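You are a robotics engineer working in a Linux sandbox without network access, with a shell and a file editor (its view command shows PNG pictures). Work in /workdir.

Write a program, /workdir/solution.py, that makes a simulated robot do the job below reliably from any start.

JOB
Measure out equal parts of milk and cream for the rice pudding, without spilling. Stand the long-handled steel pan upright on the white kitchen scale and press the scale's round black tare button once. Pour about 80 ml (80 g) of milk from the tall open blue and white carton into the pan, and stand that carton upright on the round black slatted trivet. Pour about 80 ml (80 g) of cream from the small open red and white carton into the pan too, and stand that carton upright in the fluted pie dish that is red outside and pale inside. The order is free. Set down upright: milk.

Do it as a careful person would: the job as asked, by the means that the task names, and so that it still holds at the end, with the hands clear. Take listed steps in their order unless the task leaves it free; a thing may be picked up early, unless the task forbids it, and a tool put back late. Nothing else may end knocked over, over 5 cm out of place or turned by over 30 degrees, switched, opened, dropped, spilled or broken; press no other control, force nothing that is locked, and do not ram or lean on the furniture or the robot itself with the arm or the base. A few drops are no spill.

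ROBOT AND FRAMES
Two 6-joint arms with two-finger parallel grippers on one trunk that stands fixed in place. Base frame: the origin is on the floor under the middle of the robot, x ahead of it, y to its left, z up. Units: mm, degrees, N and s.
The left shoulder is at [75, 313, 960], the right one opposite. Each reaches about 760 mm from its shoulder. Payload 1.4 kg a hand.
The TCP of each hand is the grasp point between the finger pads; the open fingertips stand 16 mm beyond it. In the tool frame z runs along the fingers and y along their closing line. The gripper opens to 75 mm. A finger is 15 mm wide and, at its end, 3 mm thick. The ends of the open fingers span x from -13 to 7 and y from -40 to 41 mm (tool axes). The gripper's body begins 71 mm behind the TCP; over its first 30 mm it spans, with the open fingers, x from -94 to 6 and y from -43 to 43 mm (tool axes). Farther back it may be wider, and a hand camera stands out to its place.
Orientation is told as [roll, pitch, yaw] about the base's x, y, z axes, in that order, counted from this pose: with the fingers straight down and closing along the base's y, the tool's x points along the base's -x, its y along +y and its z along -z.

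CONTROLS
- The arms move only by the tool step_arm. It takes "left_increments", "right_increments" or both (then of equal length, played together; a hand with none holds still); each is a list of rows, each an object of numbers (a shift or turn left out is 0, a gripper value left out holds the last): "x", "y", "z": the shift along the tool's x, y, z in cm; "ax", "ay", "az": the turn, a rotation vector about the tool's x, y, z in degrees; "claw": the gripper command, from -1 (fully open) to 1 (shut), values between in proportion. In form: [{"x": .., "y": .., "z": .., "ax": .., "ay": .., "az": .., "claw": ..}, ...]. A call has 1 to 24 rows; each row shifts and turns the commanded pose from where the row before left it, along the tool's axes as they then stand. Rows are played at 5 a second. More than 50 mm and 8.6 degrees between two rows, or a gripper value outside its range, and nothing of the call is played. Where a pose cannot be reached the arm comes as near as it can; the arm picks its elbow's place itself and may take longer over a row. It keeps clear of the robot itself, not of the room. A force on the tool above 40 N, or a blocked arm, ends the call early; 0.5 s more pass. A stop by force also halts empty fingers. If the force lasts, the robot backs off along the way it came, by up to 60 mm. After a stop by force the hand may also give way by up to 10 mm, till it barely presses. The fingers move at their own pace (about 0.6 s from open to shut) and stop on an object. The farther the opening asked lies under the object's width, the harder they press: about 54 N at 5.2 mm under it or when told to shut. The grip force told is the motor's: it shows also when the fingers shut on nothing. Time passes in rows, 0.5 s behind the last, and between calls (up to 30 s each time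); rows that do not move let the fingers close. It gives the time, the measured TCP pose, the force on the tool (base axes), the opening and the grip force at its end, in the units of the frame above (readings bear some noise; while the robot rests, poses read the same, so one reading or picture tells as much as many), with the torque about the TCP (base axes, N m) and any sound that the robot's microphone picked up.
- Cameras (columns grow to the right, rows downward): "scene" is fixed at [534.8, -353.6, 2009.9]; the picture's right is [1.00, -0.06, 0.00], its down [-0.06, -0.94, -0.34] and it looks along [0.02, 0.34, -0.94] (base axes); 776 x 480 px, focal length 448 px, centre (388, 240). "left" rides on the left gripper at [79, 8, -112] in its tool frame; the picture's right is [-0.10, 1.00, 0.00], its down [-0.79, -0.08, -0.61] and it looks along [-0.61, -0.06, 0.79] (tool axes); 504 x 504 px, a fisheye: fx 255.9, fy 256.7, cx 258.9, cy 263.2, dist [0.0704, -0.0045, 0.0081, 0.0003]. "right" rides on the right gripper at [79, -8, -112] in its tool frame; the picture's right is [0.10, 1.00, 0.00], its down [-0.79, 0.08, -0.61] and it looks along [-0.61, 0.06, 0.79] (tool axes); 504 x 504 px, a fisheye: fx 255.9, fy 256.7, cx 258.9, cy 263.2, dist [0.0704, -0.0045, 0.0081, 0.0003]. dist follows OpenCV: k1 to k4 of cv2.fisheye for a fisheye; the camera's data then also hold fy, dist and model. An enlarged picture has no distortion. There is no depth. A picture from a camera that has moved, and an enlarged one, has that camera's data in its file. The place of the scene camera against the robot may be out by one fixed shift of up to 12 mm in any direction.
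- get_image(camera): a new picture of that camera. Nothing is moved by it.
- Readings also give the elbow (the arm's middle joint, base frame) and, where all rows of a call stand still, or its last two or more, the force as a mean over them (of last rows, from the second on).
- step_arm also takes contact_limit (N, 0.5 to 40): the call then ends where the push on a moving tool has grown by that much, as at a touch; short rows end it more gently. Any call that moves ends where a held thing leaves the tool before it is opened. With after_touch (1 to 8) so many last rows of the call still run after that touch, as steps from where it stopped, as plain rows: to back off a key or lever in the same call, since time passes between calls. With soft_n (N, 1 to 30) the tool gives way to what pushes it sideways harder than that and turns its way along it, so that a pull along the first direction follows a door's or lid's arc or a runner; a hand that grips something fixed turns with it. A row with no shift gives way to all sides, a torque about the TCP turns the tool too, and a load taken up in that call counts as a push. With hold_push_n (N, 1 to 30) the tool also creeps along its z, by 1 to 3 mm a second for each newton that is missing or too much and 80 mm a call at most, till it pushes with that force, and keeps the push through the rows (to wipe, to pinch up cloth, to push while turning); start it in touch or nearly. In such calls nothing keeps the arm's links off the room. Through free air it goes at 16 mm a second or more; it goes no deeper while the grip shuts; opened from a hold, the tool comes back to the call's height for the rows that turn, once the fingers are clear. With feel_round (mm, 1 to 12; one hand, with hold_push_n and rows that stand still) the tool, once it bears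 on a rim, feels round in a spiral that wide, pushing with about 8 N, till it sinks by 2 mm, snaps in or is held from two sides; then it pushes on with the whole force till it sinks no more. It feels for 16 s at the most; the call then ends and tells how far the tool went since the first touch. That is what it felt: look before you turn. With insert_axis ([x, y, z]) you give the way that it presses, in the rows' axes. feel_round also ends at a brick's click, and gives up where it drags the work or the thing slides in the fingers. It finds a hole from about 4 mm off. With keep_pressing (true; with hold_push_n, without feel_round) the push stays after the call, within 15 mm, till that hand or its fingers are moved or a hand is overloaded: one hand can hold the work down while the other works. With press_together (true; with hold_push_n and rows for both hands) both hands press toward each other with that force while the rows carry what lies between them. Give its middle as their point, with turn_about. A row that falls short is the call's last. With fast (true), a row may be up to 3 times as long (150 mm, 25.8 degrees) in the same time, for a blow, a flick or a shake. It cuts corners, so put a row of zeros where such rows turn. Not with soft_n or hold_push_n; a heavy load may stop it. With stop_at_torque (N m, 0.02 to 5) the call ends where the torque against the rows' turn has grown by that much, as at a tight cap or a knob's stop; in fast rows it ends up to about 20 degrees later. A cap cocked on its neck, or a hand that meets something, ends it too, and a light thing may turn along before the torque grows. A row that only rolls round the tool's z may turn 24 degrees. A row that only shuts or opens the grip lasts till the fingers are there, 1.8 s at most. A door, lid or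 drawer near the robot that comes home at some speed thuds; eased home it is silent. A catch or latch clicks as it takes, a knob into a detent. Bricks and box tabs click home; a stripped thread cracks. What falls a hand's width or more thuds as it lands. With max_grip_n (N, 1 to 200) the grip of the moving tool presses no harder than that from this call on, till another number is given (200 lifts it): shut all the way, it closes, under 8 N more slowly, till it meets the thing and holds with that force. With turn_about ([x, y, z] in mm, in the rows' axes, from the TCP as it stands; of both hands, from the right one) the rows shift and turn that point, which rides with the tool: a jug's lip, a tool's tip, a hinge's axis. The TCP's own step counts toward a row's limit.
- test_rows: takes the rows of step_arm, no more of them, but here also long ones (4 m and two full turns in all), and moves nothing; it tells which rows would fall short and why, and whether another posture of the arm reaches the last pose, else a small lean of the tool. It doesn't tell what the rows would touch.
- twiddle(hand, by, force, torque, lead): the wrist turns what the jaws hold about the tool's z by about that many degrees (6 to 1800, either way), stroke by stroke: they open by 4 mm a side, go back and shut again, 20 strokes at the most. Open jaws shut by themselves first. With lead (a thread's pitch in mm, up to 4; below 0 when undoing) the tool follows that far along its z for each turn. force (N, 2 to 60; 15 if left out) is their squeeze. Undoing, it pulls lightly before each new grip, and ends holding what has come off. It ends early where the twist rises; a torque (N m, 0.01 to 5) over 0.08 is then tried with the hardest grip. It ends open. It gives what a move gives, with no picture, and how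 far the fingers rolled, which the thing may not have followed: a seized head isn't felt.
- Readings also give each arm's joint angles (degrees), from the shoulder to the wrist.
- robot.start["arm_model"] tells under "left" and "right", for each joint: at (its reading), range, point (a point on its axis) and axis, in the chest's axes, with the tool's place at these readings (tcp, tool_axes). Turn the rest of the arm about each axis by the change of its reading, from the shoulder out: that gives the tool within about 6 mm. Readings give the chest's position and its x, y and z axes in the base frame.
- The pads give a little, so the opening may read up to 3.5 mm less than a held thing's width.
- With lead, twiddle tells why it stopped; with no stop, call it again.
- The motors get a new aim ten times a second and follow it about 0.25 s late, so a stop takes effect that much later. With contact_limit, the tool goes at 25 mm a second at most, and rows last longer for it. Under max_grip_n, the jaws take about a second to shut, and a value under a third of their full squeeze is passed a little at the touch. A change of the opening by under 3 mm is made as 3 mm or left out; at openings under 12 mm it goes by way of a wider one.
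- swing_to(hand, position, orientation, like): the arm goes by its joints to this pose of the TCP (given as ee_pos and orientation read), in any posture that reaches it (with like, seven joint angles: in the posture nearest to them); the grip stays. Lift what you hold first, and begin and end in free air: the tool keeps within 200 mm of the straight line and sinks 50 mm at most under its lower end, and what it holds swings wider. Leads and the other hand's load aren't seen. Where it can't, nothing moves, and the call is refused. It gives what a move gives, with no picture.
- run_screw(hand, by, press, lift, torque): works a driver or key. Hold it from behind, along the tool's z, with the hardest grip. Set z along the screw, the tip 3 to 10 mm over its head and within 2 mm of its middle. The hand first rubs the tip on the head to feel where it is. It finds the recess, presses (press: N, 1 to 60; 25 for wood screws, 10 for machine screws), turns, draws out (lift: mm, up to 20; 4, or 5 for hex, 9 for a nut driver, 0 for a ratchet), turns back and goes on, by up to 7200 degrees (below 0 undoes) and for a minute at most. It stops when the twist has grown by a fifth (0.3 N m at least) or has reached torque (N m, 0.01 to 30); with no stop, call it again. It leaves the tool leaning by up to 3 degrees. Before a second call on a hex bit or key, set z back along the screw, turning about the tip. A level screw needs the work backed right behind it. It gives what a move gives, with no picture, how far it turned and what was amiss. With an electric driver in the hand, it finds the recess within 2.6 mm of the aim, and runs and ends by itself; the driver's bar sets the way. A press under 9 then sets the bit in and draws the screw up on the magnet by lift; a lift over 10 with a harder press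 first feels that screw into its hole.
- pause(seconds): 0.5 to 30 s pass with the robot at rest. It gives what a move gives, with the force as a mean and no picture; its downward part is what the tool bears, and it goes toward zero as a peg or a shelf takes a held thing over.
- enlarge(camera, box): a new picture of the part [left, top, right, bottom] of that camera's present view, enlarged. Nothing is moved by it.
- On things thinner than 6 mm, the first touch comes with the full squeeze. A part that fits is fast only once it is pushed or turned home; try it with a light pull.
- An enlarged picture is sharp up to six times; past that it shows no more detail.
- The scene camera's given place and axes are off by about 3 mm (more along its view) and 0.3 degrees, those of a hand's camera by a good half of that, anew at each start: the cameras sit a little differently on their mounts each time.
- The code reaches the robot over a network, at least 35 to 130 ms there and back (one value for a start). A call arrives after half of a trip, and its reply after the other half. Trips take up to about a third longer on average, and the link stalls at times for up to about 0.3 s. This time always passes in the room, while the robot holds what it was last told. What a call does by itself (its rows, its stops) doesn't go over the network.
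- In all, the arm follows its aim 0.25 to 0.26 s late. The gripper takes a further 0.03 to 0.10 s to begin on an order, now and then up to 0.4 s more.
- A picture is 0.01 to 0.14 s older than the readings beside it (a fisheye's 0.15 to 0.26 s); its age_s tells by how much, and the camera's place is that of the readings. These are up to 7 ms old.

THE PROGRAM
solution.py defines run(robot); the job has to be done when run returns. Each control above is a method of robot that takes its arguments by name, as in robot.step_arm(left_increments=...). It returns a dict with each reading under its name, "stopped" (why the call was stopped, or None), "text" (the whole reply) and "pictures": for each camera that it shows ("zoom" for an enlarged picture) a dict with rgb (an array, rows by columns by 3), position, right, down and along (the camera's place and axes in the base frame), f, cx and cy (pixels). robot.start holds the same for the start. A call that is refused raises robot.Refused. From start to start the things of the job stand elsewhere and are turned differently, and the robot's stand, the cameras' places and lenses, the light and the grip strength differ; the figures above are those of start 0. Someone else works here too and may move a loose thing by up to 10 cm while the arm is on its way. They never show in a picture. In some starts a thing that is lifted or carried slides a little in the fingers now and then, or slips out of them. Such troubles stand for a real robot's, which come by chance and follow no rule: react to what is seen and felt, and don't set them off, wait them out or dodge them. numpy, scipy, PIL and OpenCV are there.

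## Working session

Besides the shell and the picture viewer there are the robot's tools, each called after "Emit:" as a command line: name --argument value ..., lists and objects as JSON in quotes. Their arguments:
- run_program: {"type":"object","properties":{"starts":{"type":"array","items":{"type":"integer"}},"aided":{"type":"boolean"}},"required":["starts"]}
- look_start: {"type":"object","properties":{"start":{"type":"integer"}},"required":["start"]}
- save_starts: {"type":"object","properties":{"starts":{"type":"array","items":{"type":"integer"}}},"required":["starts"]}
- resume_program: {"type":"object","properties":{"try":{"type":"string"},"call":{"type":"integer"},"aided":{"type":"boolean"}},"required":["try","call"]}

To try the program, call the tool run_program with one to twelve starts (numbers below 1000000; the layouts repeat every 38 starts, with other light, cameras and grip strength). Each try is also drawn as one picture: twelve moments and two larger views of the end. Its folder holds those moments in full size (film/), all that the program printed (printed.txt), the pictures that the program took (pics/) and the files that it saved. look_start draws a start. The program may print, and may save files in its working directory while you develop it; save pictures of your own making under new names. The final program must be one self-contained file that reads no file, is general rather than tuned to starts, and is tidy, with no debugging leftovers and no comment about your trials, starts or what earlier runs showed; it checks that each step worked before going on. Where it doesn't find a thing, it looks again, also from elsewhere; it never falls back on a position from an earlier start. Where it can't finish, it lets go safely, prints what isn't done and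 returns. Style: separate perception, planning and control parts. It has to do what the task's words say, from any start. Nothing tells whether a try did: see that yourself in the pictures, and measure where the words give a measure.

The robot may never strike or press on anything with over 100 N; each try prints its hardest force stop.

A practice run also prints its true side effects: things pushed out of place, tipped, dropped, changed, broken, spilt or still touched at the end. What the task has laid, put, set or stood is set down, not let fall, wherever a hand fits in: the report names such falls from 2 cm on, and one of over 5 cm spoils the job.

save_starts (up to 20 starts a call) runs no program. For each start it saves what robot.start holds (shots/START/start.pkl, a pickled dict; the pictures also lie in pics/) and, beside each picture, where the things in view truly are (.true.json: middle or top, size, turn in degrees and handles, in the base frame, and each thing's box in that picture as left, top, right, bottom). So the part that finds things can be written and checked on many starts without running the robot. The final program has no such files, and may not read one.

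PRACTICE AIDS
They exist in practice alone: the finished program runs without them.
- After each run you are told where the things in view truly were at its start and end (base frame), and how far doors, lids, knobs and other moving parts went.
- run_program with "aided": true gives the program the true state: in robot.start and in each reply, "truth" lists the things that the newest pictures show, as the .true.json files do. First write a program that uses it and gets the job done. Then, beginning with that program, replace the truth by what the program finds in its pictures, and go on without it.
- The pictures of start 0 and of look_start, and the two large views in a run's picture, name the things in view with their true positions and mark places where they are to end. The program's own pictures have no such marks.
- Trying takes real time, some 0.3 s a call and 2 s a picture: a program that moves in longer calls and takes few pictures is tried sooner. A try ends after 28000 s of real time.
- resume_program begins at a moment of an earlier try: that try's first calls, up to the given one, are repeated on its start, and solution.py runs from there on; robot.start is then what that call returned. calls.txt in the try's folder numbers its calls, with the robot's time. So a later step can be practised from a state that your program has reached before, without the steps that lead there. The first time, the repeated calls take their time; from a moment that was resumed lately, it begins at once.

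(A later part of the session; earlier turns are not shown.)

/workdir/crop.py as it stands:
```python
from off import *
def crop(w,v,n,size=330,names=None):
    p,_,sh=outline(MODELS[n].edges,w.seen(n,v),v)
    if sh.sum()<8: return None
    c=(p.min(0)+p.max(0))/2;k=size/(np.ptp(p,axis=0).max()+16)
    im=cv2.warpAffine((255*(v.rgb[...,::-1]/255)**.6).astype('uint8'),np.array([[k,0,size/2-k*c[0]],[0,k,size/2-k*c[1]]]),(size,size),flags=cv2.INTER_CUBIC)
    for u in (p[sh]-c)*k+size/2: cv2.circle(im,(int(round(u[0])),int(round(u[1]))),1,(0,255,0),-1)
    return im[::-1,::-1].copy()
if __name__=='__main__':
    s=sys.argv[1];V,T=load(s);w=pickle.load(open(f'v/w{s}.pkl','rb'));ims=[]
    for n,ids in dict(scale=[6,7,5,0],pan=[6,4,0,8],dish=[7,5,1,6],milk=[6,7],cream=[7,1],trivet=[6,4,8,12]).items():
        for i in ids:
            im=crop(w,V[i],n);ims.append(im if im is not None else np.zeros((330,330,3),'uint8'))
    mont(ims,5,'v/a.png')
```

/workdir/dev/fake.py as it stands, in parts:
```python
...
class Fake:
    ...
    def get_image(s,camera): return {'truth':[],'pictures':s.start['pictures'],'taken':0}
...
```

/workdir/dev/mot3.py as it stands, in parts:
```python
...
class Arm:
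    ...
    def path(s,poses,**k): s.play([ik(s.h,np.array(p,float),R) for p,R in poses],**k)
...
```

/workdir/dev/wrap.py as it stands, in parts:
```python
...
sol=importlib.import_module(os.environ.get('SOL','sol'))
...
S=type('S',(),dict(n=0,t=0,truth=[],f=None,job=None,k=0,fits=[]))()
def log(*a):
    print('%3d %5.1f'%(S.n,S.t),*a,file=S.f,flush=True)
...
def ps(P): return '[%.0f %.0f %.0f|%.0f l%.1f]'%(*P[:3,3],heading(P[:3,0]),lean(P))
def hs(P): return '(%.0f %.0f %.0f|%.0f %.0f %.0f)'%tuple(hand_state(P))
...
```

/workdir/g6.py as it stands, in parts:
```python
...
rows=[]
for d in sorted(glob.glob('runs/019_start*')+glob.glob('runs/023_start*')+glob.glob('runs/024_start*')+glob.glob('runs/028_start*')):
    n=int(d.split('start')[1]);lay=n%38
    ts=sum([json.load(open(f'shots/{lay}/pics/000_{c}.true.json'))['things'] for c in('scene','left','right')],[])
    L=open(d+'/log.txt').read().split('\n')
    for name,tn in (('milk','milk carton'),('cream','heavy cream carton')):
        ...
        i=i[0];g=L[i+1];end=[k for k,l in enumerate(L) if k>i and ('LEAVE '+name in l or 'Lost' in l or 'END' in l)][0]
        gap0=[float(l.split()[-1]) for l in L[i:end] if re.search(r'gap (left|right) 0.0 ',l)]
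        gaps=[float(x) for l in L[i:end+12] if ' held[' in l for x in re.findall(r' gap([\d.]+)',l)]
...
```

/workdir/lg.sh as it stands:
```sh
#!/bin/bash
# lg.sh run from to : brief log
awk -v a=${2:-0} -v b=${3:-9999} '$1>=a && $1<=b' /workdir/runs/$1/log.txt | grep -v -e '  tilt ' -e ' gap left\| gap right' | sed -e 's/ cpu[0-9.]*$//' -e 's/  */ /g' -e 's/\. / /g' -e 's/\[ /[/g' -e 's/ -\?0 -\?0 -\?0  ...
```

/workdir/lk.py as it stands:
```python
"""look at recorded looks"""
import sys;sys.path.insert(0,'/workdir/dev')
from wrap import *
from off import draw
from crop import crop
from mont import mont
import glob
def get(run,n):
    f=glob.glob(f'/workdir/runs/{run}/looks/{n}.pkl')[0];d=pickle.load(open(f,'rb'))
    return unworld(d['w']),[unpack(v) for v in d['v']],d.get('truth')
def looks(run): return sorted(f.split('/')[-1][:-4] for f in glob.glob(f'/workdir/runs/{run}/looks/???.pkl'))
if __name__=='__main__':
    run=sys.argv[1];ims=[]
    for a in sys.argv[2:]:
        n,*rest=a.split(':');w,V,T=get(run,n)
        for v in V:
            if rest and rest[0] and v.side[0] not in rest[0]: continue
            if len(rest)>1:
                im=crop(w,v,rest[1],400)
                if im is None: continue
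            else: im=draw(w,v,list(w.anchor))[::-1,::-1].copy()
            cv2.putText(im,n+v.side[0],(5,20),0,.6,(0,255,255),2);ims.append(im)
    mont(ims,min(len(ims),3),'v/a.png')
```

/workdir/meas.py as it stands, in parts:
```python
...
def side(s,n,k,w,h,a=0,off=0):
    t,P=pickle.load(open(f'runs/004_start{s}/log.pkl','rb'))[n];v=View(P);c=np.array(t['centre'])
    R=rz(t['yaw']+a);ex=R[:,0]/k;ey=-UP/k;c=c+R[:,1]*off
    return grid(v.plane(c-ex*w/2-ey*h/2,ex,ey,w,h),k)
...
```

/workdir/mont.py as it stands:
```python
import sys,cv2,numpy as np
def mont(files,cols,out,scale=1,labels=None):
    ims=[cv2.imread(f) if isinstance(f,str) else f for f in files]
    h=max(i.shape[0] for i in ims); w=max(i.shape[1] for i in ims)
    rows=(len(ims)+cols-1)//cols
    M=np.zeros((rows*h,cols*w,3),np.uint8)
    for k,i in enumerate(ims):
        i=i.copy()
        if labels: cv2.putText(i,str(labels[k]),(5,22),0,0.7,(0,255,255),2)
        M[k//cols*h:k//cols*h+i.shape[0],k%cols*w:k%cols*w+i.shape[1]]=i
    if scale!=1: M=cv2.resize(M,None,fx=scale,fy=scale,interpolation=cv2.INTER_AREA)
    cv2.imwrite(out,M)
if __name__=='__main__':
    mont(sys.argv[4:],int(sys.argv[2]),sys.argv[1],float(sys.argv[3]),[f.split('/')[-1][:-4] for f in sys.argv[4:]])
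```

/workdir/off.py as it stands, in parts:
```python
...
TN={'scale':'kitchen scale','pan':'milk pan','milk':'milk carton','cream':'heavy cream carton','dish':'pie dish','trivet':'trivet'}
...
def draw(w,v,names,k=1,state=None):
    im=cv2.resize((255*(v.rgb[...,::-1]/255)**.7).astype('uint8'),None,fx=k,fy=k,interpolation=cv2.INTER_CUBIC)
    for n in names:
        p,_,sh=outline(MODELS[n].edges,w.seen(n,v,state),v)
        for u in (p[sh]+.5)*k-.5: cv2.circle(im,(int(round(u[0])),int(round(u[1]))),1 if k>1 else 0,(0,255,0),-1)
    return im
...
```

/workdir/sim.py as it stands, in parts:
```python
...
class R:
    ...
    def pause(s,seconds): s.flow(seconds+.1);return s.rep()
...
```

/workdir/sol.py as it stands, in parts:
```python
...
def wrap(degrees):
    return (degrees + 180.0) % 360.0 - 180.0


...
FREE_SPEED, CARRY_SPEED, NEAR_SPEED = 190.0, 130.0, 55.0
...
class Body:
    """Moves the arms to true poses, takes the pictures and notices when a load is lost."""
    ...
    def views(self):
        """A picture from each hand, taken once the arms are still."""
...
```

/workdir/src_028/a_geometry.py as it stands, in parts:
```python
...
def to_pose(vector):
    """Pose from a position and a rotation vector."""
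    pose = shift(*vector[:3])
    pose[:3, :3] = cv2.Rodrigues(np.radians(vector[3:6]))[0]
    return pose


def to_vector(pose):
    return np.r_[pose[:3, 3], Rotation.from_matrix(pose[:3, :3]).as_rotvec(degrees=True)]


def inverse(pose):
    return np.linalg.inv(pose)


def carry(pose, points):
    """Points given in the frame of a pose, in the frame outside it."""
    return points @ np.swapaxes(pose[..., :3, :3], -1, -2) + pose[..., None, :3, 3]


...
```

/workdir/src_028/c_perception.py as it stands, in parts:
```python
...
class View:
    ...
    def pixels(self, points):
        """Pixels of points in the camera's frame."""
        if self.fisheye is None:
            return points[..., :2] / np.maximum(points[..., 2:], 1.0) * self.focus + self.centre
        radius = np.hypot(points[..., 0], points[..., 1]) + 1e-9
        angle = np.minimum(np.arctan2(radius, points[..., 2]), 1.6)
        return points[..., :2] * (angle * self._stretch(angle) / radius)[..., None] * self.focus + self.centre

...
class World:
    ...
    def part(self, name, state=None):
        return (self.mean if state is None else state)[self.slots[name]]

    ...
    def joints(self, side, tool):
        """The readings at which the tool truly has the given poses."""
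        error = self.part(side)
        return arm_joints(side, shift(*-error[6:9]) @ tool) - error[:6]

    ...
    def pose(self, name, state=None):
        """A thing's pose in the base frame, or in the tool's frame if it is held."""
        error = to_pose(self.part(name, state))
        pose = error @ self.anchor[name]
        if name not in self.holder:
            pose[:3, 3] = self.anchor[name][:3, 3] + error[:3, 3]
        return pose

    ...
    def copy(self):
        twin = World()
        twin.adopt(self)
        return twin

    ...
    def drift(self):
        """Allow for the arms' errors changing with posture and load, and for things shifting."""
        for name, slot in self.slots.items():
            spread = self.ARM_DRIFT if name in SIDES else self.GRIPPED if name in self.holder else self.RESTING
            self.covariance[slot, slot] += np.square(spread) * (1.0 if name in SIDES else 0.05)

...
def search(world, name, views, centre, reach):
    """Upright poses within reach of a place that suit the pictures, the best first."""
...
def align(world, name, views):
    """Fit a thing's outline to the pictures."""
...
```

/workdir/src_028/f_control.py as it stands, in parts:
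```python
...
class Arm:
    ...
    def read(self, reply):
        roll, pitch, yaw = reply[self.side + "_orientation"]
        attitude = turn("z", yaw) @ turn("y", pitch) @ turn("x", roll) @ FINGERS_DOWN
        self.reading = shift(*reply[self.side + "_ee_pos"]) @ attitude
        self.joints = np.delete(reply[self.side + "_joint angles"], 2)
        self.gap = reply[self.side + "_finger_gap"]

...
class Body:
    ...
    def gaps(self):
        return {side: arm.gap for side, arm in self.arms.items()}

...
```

```bash
cd /workdir && cat > h1.py <<'E'
from lk import *
import re
ims=[]
for d in sorted(glob.glob('runs/028_start*')):
    L=open(d+'/log.txt').read().split('\n')
    i=[k for k,l in enumerate(L) if 'TAKE milk' in l][0];side=L[i+1].split()[4]
    k=[k for k in range(i,len(L)) if re.search(r'gap (left|right) 0.0 ',L[k])][0]
    n=int([l for l in L[i:k] if ' look ' in l][-1].split()[0])
    print(d,side,n,L[k-2][10:70],L[k-1][10:70],L[k][10:])
    w,V,T=get(d[5:],'%03d'%n);v=[v for v in V if v.side==side][0]
    print('   cam err',w.part(side)[9:], 'sd',np.sqrt(np.diag(w.covariance))[w.slots[side]][9:])
    im=cv2.resize(v.rgb[70:270,130:390],None,fx=2,fy=2,interpolation=cv2.INTER_CUBIC)
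    M=inverse(to_pose(w.part(side)[9:])@v.mount)
    for s in(1,-1):
        for p in [(7,37.5*s,16),(-13,37.5*s,16),(7,37.5*s,0),(7,37.5*s,-20),(7,37.5*s,-40),(7,40.5*s,16)]:
            u=(v.pixels(carry(M,np.array([p],float)))[0]-(130,70)+.5)*2-.5
            cv2.circle(im,tuple(int(round(x)) for x in u),1,(255,0,0),-1)
    im=im[::-1,::-1].copy();cv2.putText(im,d[14:]+side[0],(5,20),0,.6,(255,255,0),2);ims.append(im)
mont(ims,3,'v/a.png')
E
python3 h1.py
```

```text
runs/028_start102 left 164   go left [ 0.3 -0.5 -0.5  0.1 -0.2 -0.1] gap75   go left [-0.9 -1.3  0.1  0.3 -0.   0.1] gap75   gap left 0.0 66.5
   cam err [ 1.  -0.3 -0.6  0.1  0.   0. ] sd [0.5 0.4 0.7 0.1 0.1 0.2]
runs/028_start108 left 149   go left [ 2.8 -1.8 -0.6  0.3  0.2 -0. ] gap75   go left [ 1.  -1.  -1.2  0.3  0.1 -0.1] gap75   gap left 0.0 65.7
   cam err [-1.1 -2.6 -0.   0.  -0.3  0. ] sd [0.5 0.4 0.7 0.1 0.1 0.2]
runs/028_start114 left 156   go left [ 1.2 -0.7  0.7  0.1  0.3 -0.3] gap75   go left [-0.7 -0.9  1.1 -0.2 -0.1 -0.2] gap75   gap left 0.0 66.3
   cam err [-0.8 -3.  -0.9 -0.1  0.1  0. ] sd [0.5 0.4 0.8 0.1 0.1 0.2]
runs/028_start115 left 152   go left [-1.1  0.3  0.7 -0.2 -0.1 -0.1] gap75   go left [ 1.2 -0.8 -0.5  0.   0.1 -0.1] gap75   gap left 0.0 66.5
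   cam err [-0.3 -2.3  0.1 -0.   0.1  0. ] sd [0.5 0.4 0.7 0.1 0.1 0.2]
runs/028_start117 left 158   go left [-2.6 -0.6  0.2 -0.1 -0.3 -0. ] gap75   go left [-4.7 -1.1  0.5 -0.2 -0.4 -0.6] gap75   gap left 0.0 65.2
   cam err [-0.3 -0.8  0.8  0.  -0.2  0. ] sd [0.5 0.3 0.7 0.  0.1 0.2]
runs/028_start123 left 157   go left [ 0.1  1.5 -0.  -0.2 -0.2 -0. ] gap74   go left [-5.1  0.1 -0.3 -0.1 -0.7 -0.6] gap74   gap left 0.0 66.1
   cam err [ 1.7 -1.8 -1.6 -0.2 -0.   0. ] sd [0.5 0.4 0.7 0.1 0.1 0.2]
runs/028_start125 left 156   go left [ 2.3  0.2  0.1  0.   0.3 -0.3] gap75   go left [-2.3 -3.  -1.   0.7 -0.4 -0.1] gap75   gap left 0.0 70.8
   cam err [ 1.2 -1.1  0.7  0.  -0.3  0. ] sd [0.6 0.5 0.9 0.1 0.1 0.2]
runs/028_start127 left 160   go left [-3.1 -0.9  0.1 -0.2  0.  -0.3] gap75   go left [-5.4 -0.4  0.4 -0.2 -0.5 -0.6] gap75   gap left 0.0 66.2
   cam err [ 1.2 -1.1 -0.1 -0.1  0.1  0. ] sd [0.5 0.4 0.7 0.1 0.1 0.2]
runs/028_start131 left 156   go left [ 4.2 -0.2 -1.3  0.   1.   0. ] gap75   go left [-3.8  4.  -0.6 -1.  -0.5 -0.2] gap75   gap left 0.0 70.7
   cam err [ 1.5 -0.  -2.4  0.1 -0.2  0. ] sd [0.5 0.4 0.8 0.1 0.1 0.2]
runs/028_start141 left 152   go left [ 1.2  0.5  2.  -0.   0.2  0.4] gap75   go left [ 3.   0.4  0.6 -0.2  0.5  0.4] gap75   gap left 0.0 64.4
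   cam err [ 4.3 -1.1 -1.4 -0.  -0.   0. ] sd [0.5 0.3 0.7 0.1 0.1 0.2]
runs/028_start150 left 156   go left [-0.   0.3 -0.   0.  -0.  -0.3] gap74   go left [-0.9  0.4  0.3 -0.2 -0.2 -0.5] gap74   gap left 0.0 66.5
   cam err [ 0.3 -1.1 -1.3  0.1 -0.2  0. ] sd [0.5 0.4 0.7 0.1 0.1 0.2]
runs/028_start152 left 166   go left [ 2.2 -1.  -0.3  0.2  0.3 -0.1] gap75   go left [ 0.9 -0.3 -0.1  0.  -0.  -0.3] gap75   gap left 0.0 66.5
   cam err [-3.2 -3.2  0.6 -0.   0.1  0. ] sd [0.6 0.4 0.9 0.1 0.1 0.2]
```

View /workdir/v/a.png

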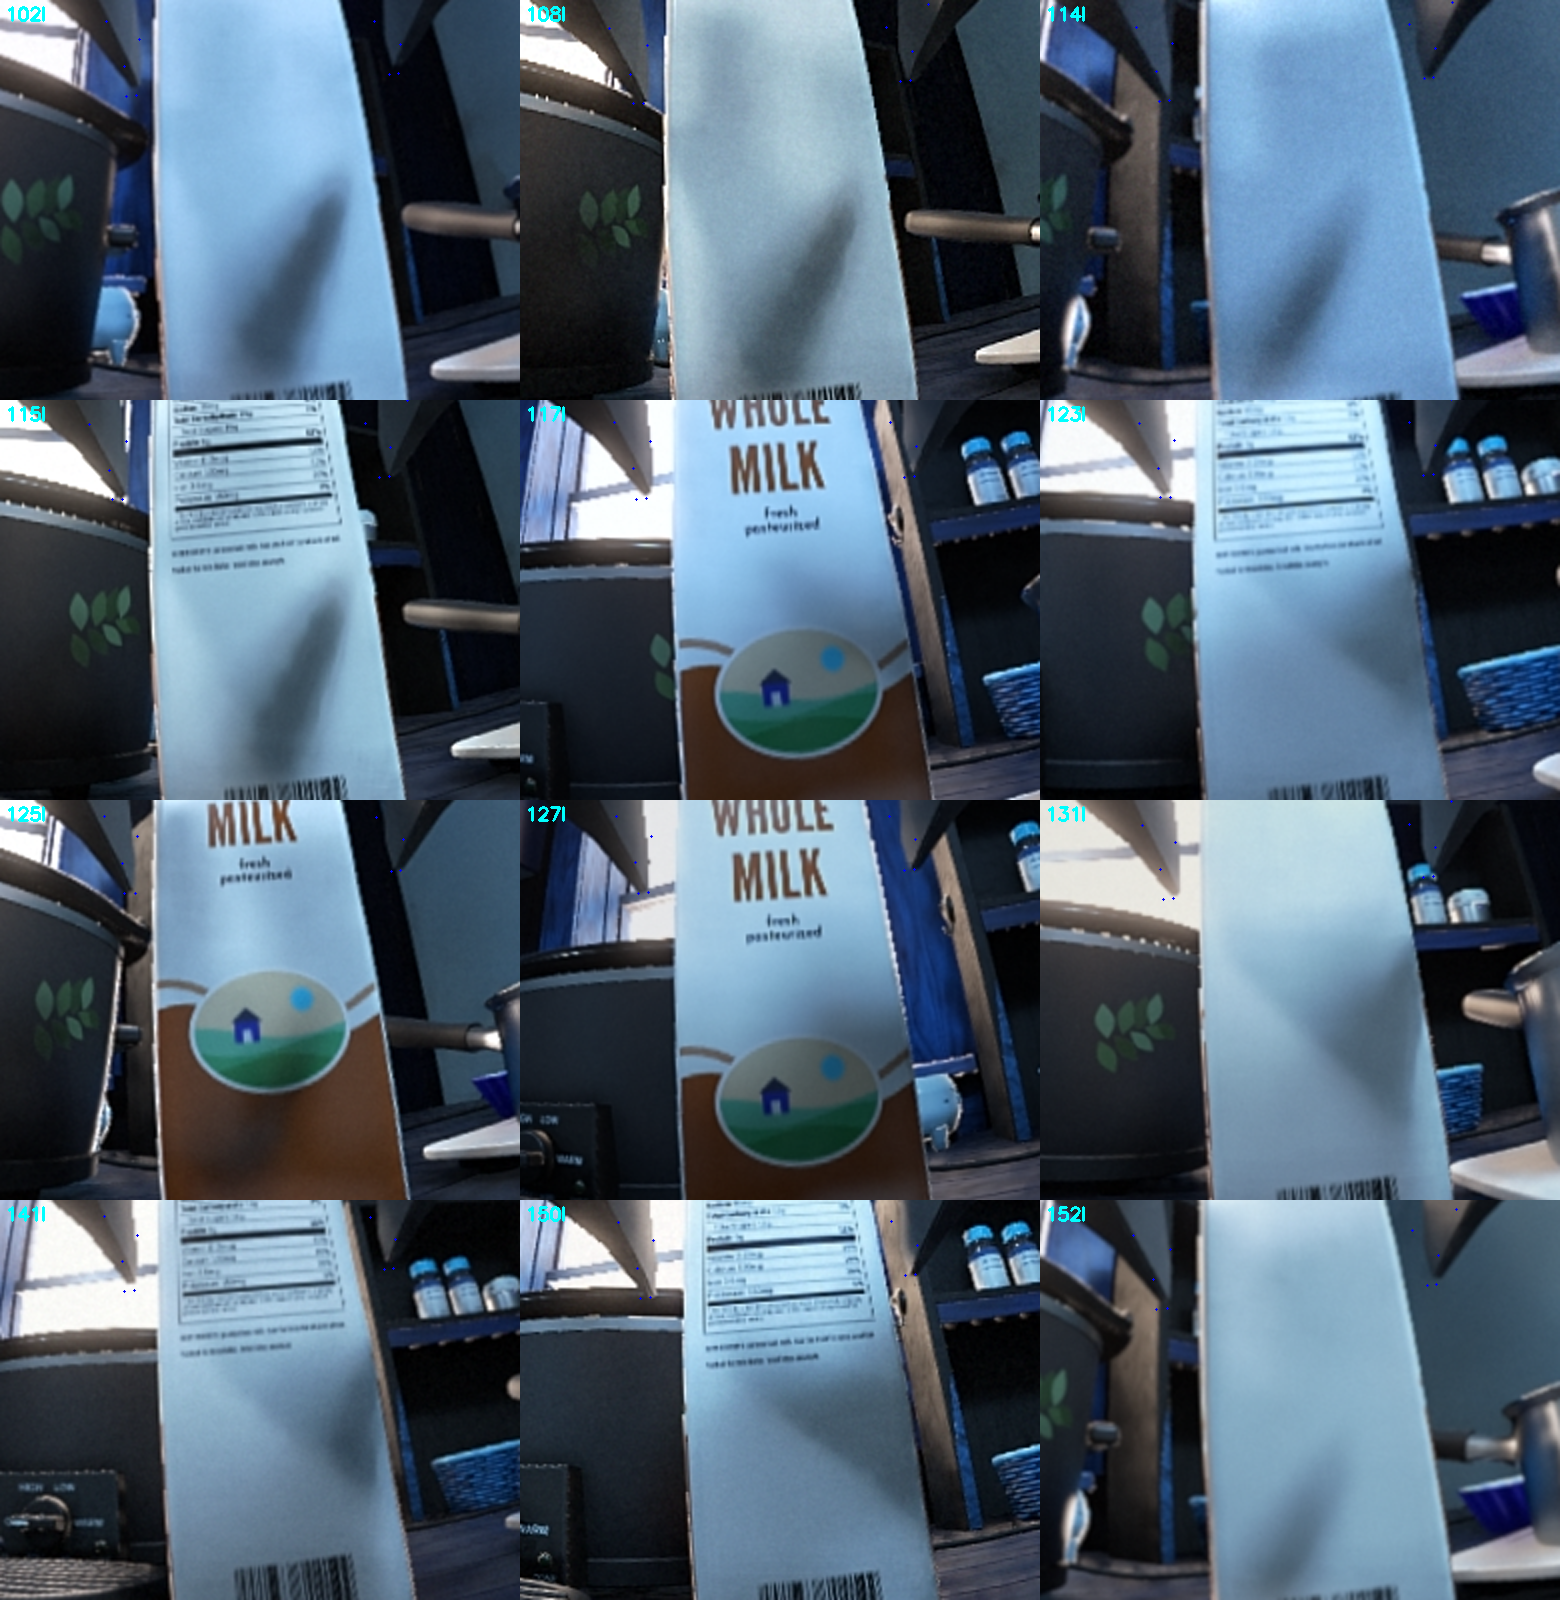

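```bash
cd /workdir && sed -n 150,165p runs/028_start131/calls.txt | cut -c1-400; W=200 ./lg.sh 028_start125 140 168
```

```text
150 204.3 s get_image
151 205.9 s step_arm
152 206.9 s step_arm
153 207.9 s step_arm
154 209.0 s pause
155 209.1 s get_image
156 209.2 s get_image
157 210.7 s step_arm
158 213.3 s step_arm
159 215.1 s step_arm
160 216.1 s pause
161 216.2 s get_image
162 216.3 s get_image
163 217.8 s step_arm
164 220.0 s step_arm
165 221.0 s step_arm
140 200.0 look dis 84:108 mil 138:117 cre 83:95 sca 150:98 pan 155:99 tri 101:84 Dl[0.1 0.3 -1.6]
144 206.7 look dis 60:105 mil 145:116 cre 73:108 sca 133:97 pan 143:89 tri 66:100 Dtri[-0.9 1.9 -0.1 0 0 -0.1]
145 209.6 go left [0.9 0.1 1.2 0.1 0.2 -0.3] gap75
147 211.7 trim left off [-0.2 -0.2 0.2] bias [0 -0.3 0.3 -0.2 0.2 -0.2] F0.0
150 212.8 look dis 62:104 mil 129:119 cre 55:102 sca 116:96 pan 146:73/82/76 tri 58:102 Dpan[-0.3 -0.9 -0.1 -0 -0 5.4] Dtri[-2.3 1.3 0]
151 215.4 go left [-3.3 0.1 0.1 -0.2 -0.6 0.2] gap75
153 217.7 trim left off [0 0.5 -1.8] bias [-0.2 -0.1 0.3 -0 -0.1 -0.2] F0.0
156 218.8 look dis 60:105 mil 124:118 cre 55:102 sca 116:94 pan 148:91 tri 58:93 
157 220.7 go left [2.3 0.2 0.1 0 0.3 -0.3] gap75
158 223.3 go left [-2.3 -3 -1 0.7 -0.4 -0.1] gap75
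163 228.1 bear left off [-0.6 -1.9 3.7] F2.0
164 230.4 go left [4.2 -0.5 1.4 0.2 0.5 -0.2] gap71
167 233.5 trim left off [-0.2 -0.5 3.1] bias [-0.2 -0.5 0.3 -0.1 0.1 -0.2] F2.0
```

```bash
cd /workdir
cat off.py | head -40; cat > dev/appr.py <<'E'
"""approach experiments"""
import wrap as W
from sol import *
import sol
log=W.log
def truth(j,name):
    j.body.robot.get_image(camera='left');j.body.robot.get_image(camera='scene')
    t=[t for t in W.S.truth if t['name']==W.TN[name]][0]
    log('   TRUE',{k:v for k,v in t.items() if k not in('name','box','size')})
def err(j,side):
    a=j.body.arms[side];log('   joints err',np.round(a.joints-a.aim,2).tolist(),'sense',a.sense,'aim',a.aim)
def patch(variant):
    go=sol.Body.go
    def go2(b,side,tool,speed=NEAR_SPEED):
        go(b,side,tool,speed)
        if speed<=NEAR_SPEED: err(W.S.job,side)
    sol.Body.go=go2
    sg=sol.Body.set_gap
    def sg2(b,side,gap):
        if gap==0:
            truth(W.S.job,'milk');b.views()
        sg(b,side,gap)
        if gap==0:
            truth(W.S.job,'milk');b.views();log('gap',b.arms[side].gap);raise SystemError
    sol.Body.set_gap=sg2
E
cat > solution.py <<'E'
import sys; sys.path.insert(0,'/workdir/dev')
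import wrap, appr
def run(robot):
    appr.patch(0)
    wrap.run(robot,resume='/workdir/runs/028_start131/looks/131s.pkl')
E
```

```text
from sol import *
import pickle,time,sys
from mont import mont
np.set_printoptions(precision=2,suppress=True,linewidth=200)
TN={'scale':'kitchen scale','pan':'milk pan','milk':'milk carton','cream':'heavy cream carton','dish':'pie dish','trivet':'trivet'}
def read_pose(r,h):
    T=shift(*r[h+'_ee_pos']);T[:3,:3]=Rotation.from_euler('xyz',r[h+'_orientation'],degrees=True).as_matrix()@np.diag([-1.,1,-1]);return T
def truth_pose(n,ts):
    t=[t for t in ts if t['name']==TN[n]]
    if not t: return None
    t=t[0];z=t['foot_top_z'][0]
    if n=='pan': return shift(*t['centre'][:2],z)@turn('z',t['yaw'])@shift(-74.5,2.5,0)
    return shift(*t['centre'][:2],z)@turn('z',t['yaw']+(90 if n=='scale' else 0))
def load(s):
    st,log=pickle.load(open(f'runs/013_start{s}/log.pkl','rb'))
    M={h:inverse(read_pose(st,h))@camera_pose(st['pictures'][h]) for h in SIDES}
    V=[View(h,r['pictures'][h],M[h],{k:arm_joints(k,read_pose(a,k)) for k in SIDES},dict(left=75,right=75)) for h,a,r,c in log]
    ts=sum([r['truth'] for h,a,r,c in log],[])
    return V,{n:truth_pose(n,ts) for n in TN}
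def draw(w,v,names,k=1,state=None):
    im=cv2.resize((255*(v.rgb[...,::-1]/255)**.7).astype('uint8'),None,fx=k,fy=k,interpolation=cv2.INTER_CUBIC)
    for n in names:
        p,_,sh=outline(MODELS[n].edges,w.seen(n,v,state),v)
        for u in (p[sh]+.5)*k-.5: cv2.circle(im,(int(round(u[0])),int(round(u[1]))),1 if k>1 else 0,(0,255,0),-1)
    return im
def errs(w,T,names):
    A=np.array([w.pose(n)[:2,3] for n in names]);B=np.array([T[n][:2,3] for n in names]);a,b=A-A.mean(0),B-B.mean(0)
    th=np.degrees(np.arctan2((b[:,0]*a[:,1]-b[:,1]*a[:,0]).sum(),(a*b).sum()));e=a-b@turn('z',th)[:2,:2].T
    o=f'frame {A.mean(0)-B.mean(0)} {th:.1f} |'
    for n,x in zip(names,e):
        sy=MODELS[n].symmetry or 360;dy=(heading(w.pose(n)[:3,0])-heading(T[n][:3,0])-th+sy/2)%sy-sy/2
        o+=f' {n} {x[0]:.1f},{x[1]:.1f}'+(f',{dy:.1f}d' if MODELS[n].symmetry else '')
    return o
if __name__=='__main__':
  for s in sys.argv[1:]:
    V,T=load(s);w=World();t0=time.time();q=calibrate(w,V);t1=time.time()
    print(s,'inl %.2f'%q)
    o=''
    for n in MODELS:
        P=search(w,n,V,(600,0,900),(320,560));f=[best_fit(w,n,V,[p]) for p in P];o+=f' {n} '+'/'.join('%.2f'%x[1] for x in f)
```

Emit:
resume_program --try "028_start131" --call 131 --aided true

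```text
start 131: the program ran to its end; ended at 219 s after 38 calls; force stops 0; side effects: milk carton is still touched; picture: runs/029_start131/film.png
truly, at the start (base frame, mm): milk pan middle [483.0, 325.0, 949.0], turned 90.0 degrees; kitchen scale tare button middle [484.0, -75.0, 919.0], slid to -0.0 (shut 0.0, open 2.0); milk carton middle [613.0, 120.0, 1016.0], turned 0.0 degrees; trivet middle [615.0, 330.0, 909.0], turned -90.0 degrees; heavy cream carton middle [390.0, -205.0, 966.0], turned 139.0 degrees; pie dish middle [750.0, -292.0, 922.0], turned -175.0 degrees; lid middle [450.0, 650.0, 905.0], turned -90.0 degrees; lid middle [450.0, 750.0, 905.0], turned -90.0 degrees; dish cupboard drawer middle [596.0, -276.0, 779.0], slid to -0.0 (shut 0.0, open 465.0); salt shaker middle [666.0, 606.0, 935.0], turned -90.0 degrees; cinnamon sugar jar middle [694.0, 470.0, 981.0], turned -90.0 degrees; left pantry cupboard door middle [401.0, 648.0, 510.0], turned to 0.0 degrees (shut 0.0, open 108.0); slow cooker dial middle [703.0, 350.0, 943.0], turned to 0.0 degrees (shut 0.0, open 180.0); kitchen scale middle [570.0, -20.0, 909.0], turned -90.0 degrees; mixing bowl middle [711.0, 726.0, 974.0], turned -90.0 degrees; mesh strainer middle [670.0, 759.0, 1018.0], turned -38.0 degrees
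truly, at the end (base frame, mm): milk pan middle [664.0, -24.0, 967.0], turned 0.0 degrees; kitchen scale pan top [588.0, -20.0, 918.0], turned -90.0 degrees; kitchen scale tare button middle [484.0, -75.0, 919.0], slid to -0.0 (shut 0.0, open 2.0); milk carton middle [613.0, 118.0, 1017.0], turned -1.0 degrees; trivet middle [615.0, 330.0, 909.0], turned -90.0 degrees; heavy cream carton middle [390.0, -205.0, 966.0], turned 139.0 degrees; pie dish middle [750.0, -292.0, 922.0], turned -175.0 degrees; kitchen scale middle [570.0, -20.0, 909.0], turned -90.0 degrees; slow cooker dial middle [703.0, 350.0, 943.0], turned to 0.0 degrees (shut 0.0, open 180.0); stoneware crock middle [850.0, 350.0, 1008.0], turned -90.0 degrees; slow cooker middle [849.0, 350.0, 983.0], turned -90.0 degrees; wooden spoon middle [802.0, 410.0, 1042.0], turned -5.0 degrees; cinnamon sugar jar middle [694.0, 470.0, 981.0], turned -90.0 degrees; small basket middle [1009.0, -33.0, 933.0], turned -90.0 degrees
truly, parts that move: kitchen scale tare button slides from 0 (shut) to 2 (open) mm: -0 at the start, -0 to 2 on the way, -0 at the end; dish cupboard drawer slides from 0 (shut) to 465 (open) mm: -0 at the start, -0 to -0 on the way, -0 at the end; left pantry cupboard door turns from 0 (shut) to 108 (open) degrees: 0 at the start, 0 to 0 on the way, 0 at the end; slow cooker dial turns from 0 (shut) to 180 (open) degrees: 0 at the start, 0 to 0 on the way, 0 at the end
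 "/workdir/dev/wrap.py", line 39, in g
    r=f(*a,**k)
  File "/workdir/sol.py", line 1971, in step
    return self.take(name)
           ~~~~~~~~~^^^^^^
  File "/workdir/dev/wrap.py", line 39, in g
    r=f(*a,**k)
  File "/workdir/sol.py", line 1777, in take
    body.set_gap(side, 0.0)
    ~~~~~~~~~~~~^^^^^^^^^^^
  File "/workdir/dev/wrap.py", line 39, in g
    r=f(*a,**k)
  File "/workdir/dev/appr.py", line 24, in sg2
    truth(W.S.job,'milk');b.views();log('gap',b.arms[side].gap);raise SystemError
                                                                ^^^^^^^^^^^^^^^^^
SystemError
```

```bash
cd /workdir; cut -c1-260 runs/029_start131/log.txt | head -50
```

```text
131   0.0 TAKE milk
131   0.0   grip 7.5 left (-4 0 115|0 6 0)
131   0.0 PARK right
131   0.0   route right (426 -88 999|20 48 0) (291 -255 1174|13 51 3)
135 184.2   look  dis 98:113 mil 108:115 cre 102:111 sca 130:104 pan 128:112 tri 83:120  cpu0.6
136 187.0   route left (288 266 1178|-7 51 3) (496 126 1026|-1 6 0)
140 192.2   look  dis 89:113 mil 129:119 cre 59:107 sca 157:104 pan 159:107 tri 97:88  cpu0.6
144 198.7   look  dis 57:112 mil 139:103 cre 59:107 sca 106:102 pan 126:102 tri 66:110  Dtri[-1.2 -1.8 -0.1  0.   0.  -0.1] cpu0.6
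145 201.4    joints err [-0.02, 0.09, 0.53, -0.11, 0.02, 0.19] sense [-1.  1. -1.  1. -1. -1.] aim [ 28.2  10.9 122.8 -40.4 115.1   3.8]
145 201.4   go left [ 4.4  0.8 -0.9 -0.1  0.4  0. ] gap75
147 203.4   trim left off [0.5 0.3 0.2] bias [ 0.  -0.1  0.1 -0.4  0.   0. ] F0.0
150 204.5   look  dis 53:114 mil 119:111 cre 59:109 sca 96:103 pan 121:93 tri 50:115  cpu0.5
151 206.2    joints err [0.02, -0.15, 0.42, -0.77, -0.03, -0.1] sense [-1. -1.  1. -1. -1. -1.] aim [ 27.7  10.8 122.9 -40.5 114.3   3.7]
151 206.2   go left [-0.9  0.2 -0.8  0.1 -0.4 -0.1] gap75
153 208.4   trim left off [0.3 0.7 1.8] bias [ 0.  -0.1 -0.3  0.4  0.   0. ] F0.0
156 209.4   look  dis 53:114 mil 119:109 cre 59:110 sca 94:105 pan 120:97 tri 51:109  cpu0.6
157 211.2    joints err [0.08, -0.08, -0.29, 0.1, 0.03, -0.07] sense [-1. -1. -1. -1. -1. -1.] aim [ 27.7  10.8 122.9 -40.6 114.4   3.7]
157 211.2   go left [-2.6 -0.9  0.2  0.1 -0.2 -0. ] gap75
158 213.8    joints err [0.01, -0.18, -0.16, 0.37, 0.23, 0.22] sense [-1.  1. -1.  1. -1. -1.] aim [ 24.   22.4 109.1 -38.6 110.7   3.2]
158 213.8   go left [-1.5  0.4 -0.3 -0.2  0.  -0.2] gap75
160 213.8    TRUE {'centre': [613.0, 120.0, 1016.0], 'yaw': -1.0, 'tilt': 0, 'foot_top_z': [900.0, 1133.0]}
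166 217.1    TRUE {'centre': [613.0, 118.0, 1017.0], 'yaw': -1.0, 'tilt': 1, 'foot_top_z': [900.0, 1134.0]}
169 218.4 gap 65.7
169 218.4 Traceback (most recent call last):
  File "/workdir/dev/wrap.py", line 128, in run
    try: sol.run(r)
         ~~~~~~~^^^
  File "/workdir/sol.py", line 2022, in run
    job.work()
    ~~~~~~~~^^
  File "/workdir/sol.py", line 1986, in work
    self.step()
    ~~~~~~~~~^^
  File "/workdir/dev/wrap.py", line 39, in g
    r=f(*a,**k)
  File "/workdir/sol.py", line 1971, in step
    return self.take(name)
           ~~~~~~~~~^^^^^^
  File "/workdir/dev/wrap.py", line 39, in g
    r=f(*a,**k)
  File "/workdir/sol.py", line 1777, in take
    body.set_gap(side, 0.0)
    ~~~~~~~~~~~~^^^^^^^^^^^
  File "/workdir/dev/wrap.py", line 39, in g
    r=f(*a,**k)
  File "/workdir/dev/appr.py", line 24, in sg2
    truth(W.S.job,'milk');b.views();log('gap',b.arms[side].gap);raise SystemError
                                                                ^^^^^^^^^^^^^^^^^
SystemError
```

```bash
cd /workdir && cat > solution.py <<'E'
def run(robot):
    s=robot.start;print(s['left_joint angles'],s['left_wrist_force'],s['left_ft_torque'])
    for k in range(3):
        for c in('left','scene','right'):
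            r=robot.get_image(camera=c)
            for t in r['truth']:
                if t['name']=='milk carton': print(c,r['time'],t['centre'],t['yaw'],t['tilt'])
        r=robot.pause(seconds=1);print(r['left_joint angles'])
E
```

```text
(no output)
```

Emit:
resume_program --try "028_start131" --call 158 --aided true

```text
start 131: the program crashed; ended at 213 s after 1 calls; force stops 0; side effects: milk carton is still touched; picture: runs/030_start131/film.png
truly, at the start (base frame, mm): milk pan middle [483.0, 325.0, 949.0], turned 90.0 degrees; kitchen scale tare button middle [484.0, -75.0, 919.0], slid to -0.0 (shut 0.0, open 2.0); milk carton middle [613.0, 120.0, 1016.0], turned 0.0 degrees; trivet middle [615.0, 330.0, 909.0], turned -90.0 degrees; heavy cream carton middle [390.0, -205.0, 966.0], turned 139.0 degrees; pie dish middle [750.0, -292.0, 922.0], turned -175.0 degrees; lid middle [450.0, 650.0, 905.0], turned -90.0 degrees; lid middle [450.0, 750.0, 905.0], turned -90.0 degrees; dish cupboard drawer middle [596.0, -276.0, 779.0], slid to -0.0 (shut 0.0, open 465.0); salt shaker middle [666.0, 606.0, 935.0], turned -90.0 degrees; cinnamon sugar jar middle [694.0, 470.0, 981.0], turned -90.0 degrees; left pantry cupboard door middle [401.0, 648.0, 510.0], turned to 0.0 degrees (shut 0.0, open 108.0); slow cooker dial middle [703.0, 350.0, 943.0], turned to 0.0 degrees (shut 0.0, open 180.0); kitchen scale middle [570.0, -20.0, 909.0], turned -90.0 degrees; mixing bowl middle [711.0, 726.0, 974.0], turned -90.0 degrees; mesh strainer middle [670.0, 759.0, 1018.0], turned -38.0 degrees
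truly, at the end (base frame, mm): milk pan middle [664.0, -24.0, 967.0], turned 0.0 degrees; kitchen scale pan top [588.0, -20.0, 918.0], turned -90.0 degrees; kitchen scale tare button middle [484.0, -75.0, 919.0], slid to -0.0 (shut 0.0, open 2.0); milk carton middle [631.0, 119.0, 1018.0], turned -25.0 degrees; trivet middle [615.0, 330.0, 909.0], turned -90.0 degrees; heavy cream carton middle [390.0, -205.0, 966.0], turned 139.0 degrees; pie dish middle [750.0, -292.0, 922.0], turned -175.0 degrees; kitchen scale middle [570.0, -20.0, 909.0], turned -90.0 degrees; slow cooker dial middle [703.0, 350.0, 943.0], turned to 0.0 degrees (shut 0.0, open 180.0); stoneware crock middle [850.0, 350.0, 1008.0], turned -90.0 degrees; slow cooker middle [849.0, 350.0, 983.0], turned -90.0 degrees; wooden spoon middle [802.0, 410.0, 1042.0], turned -5.0 degrees; cinnamon sugar jar middle [694.0, 470.0, 981.0], turned -90.0 degrees; small basket middle [1009.0, -33.0, 933.0], turned -90.0 degrees
truly, parts that move: kitchen scale tare button slides from 0 (shut) to 2 (open) mm: -0 at the start, -0 to -0 on the way, -0 at the end; dish cupboard drawer slides from 0 (shut) to 465 (open) mm: -0 at the start, -0 to -0 on the way, -0 at the end; left pantry cupboard door turns from 0 (shut) to 108 (open) degrees: 0 at the start, 0 to 0 on the way, 0 at the end; slow cooker dial turns from 0 (shut) to 180 (open) degrees: 0 at the start, 0 to 0 on the way, 0 at the end
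[24.2, 22.0, 0.0, 109.1, -38.7, 112.0, 3.2] [-5.1, 2.6, -0.2] [-0.06, -0.11, 0.11]
Traceback (most recent call last):
  File "solution.py", line 7, in run
    if t['name']=='milk carton': print(c,r['time'],t['centre'],t['yaw'],t['tilt'])
                                         ~^^^^^^^^
KeyError: 'time'
```

```bash
cd /workdir && ls runs/029_start131/looks; cat > h2.py <<'E'
from lk import *
ims=[]
for run,n in (('028_start131','156'),('029_start131','156'),('029_start131','163'),('029_start131','169')):
    w,V,T=get(run,n);v=V[0]
    tool=w.tool('left',v.joints['left']);print(run,n,'prior',to_vector(inverse(tool)@w.pose('milk'))[:3],ps(w.pose('milk')),hs(tool))
    w.drift();f=align(w,'milk',V);w=f.world;tool=w.tool('left',v.joints['left']);print('   post',to_vector(inverse(tool)@w.pose('milk'))[:3],ps(w.pose('milk')),f.count,f.quality,w.part('left'))
    im=draw(w,v,['milk'],3)
    M=inverse(to_pose(w.part('left')[9:])@v.mount);g=v.gaps['left']/2
    for s in(1,-1):
        for p in [(7,g*s,16),(7,g*s,0),(7,g*s,-20),(7,g*s,-40),(7,(g+3)*s,16)]:
            u=(v.pixels(carry(M,np.array([p],float)))[0]+.5)*3-.5
            cv2.circle(im,tuple(int(round(x)) for x in u),2,(0,0,255),-1)
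    ims.append(im[::-1,::-1][300:1500,300:1150].copy())
mont(ims[1:3],2,'v/a.png')
E
python3 h2.py
```

```text
131s.pkl
135.pkl
140.pkl
144.pkl
150.pkl
156.pkl
163.pkl
169.pkl
028_start131 156 prior [114.4   2.   78.9] [602 124 900|-2 l0.2] (537 125 1022|-2 7 -0)
   post [114.4  -0.4  77.3] [600 122 900|-1 l0.3] 120.65226985915945 1.1038297642827857 [ 0.4  0.4  0.7  2.7  1.8 -0.7 -2.2  1.3  3.   1.5 -0.  -2.4  0.1 -0.2  0. ]
029_start131 156 prior [116.1  -0.7  77.2] [601 124 900|-2 l0.2] (537 127 1023|-2 6 0)
   post [115.1  -0.9  77.1] [601 124 900|-2 l0.3] 119.08723794883755 1.1112100565307812 [ 0.5  0.3  0.7  2.8  1.7 -0.7 -2.2  1.4  3.   1.4 -0.  -2.4  0.1 -0.2  0. ]
029_start131 163 prior [115.5  -0.1  16.3] [601 124 900|-2 l0.3] (597 124 1016|-2 6 -0)
   post [115.4   0.8  16.6] [601 124 900|-2 l0.3] 63.388038124294155 1.132736937993151 [ 0.5  0.3  0.8  2.9  1.7 -0.7 -2.2  1.4  3.   1.4 -0.  -2.4  0.1 -0.2  0. ]
029_start131 169 prior [114.9   0.1  16. ] [601 124 900|-2 l0.3] (598 124 1016|-2 6 0)
   post [114.3  -0.5  18.9] [604 123 900|-2 l0.3] 64.71124430239291 0.8943708083585382 [ 0.5  0.3  0.8  2.9  1.7 -0.7 -2.2  1.4  3.   1.4 -0.  -2.4  0.1 -0.2  0. ]
```

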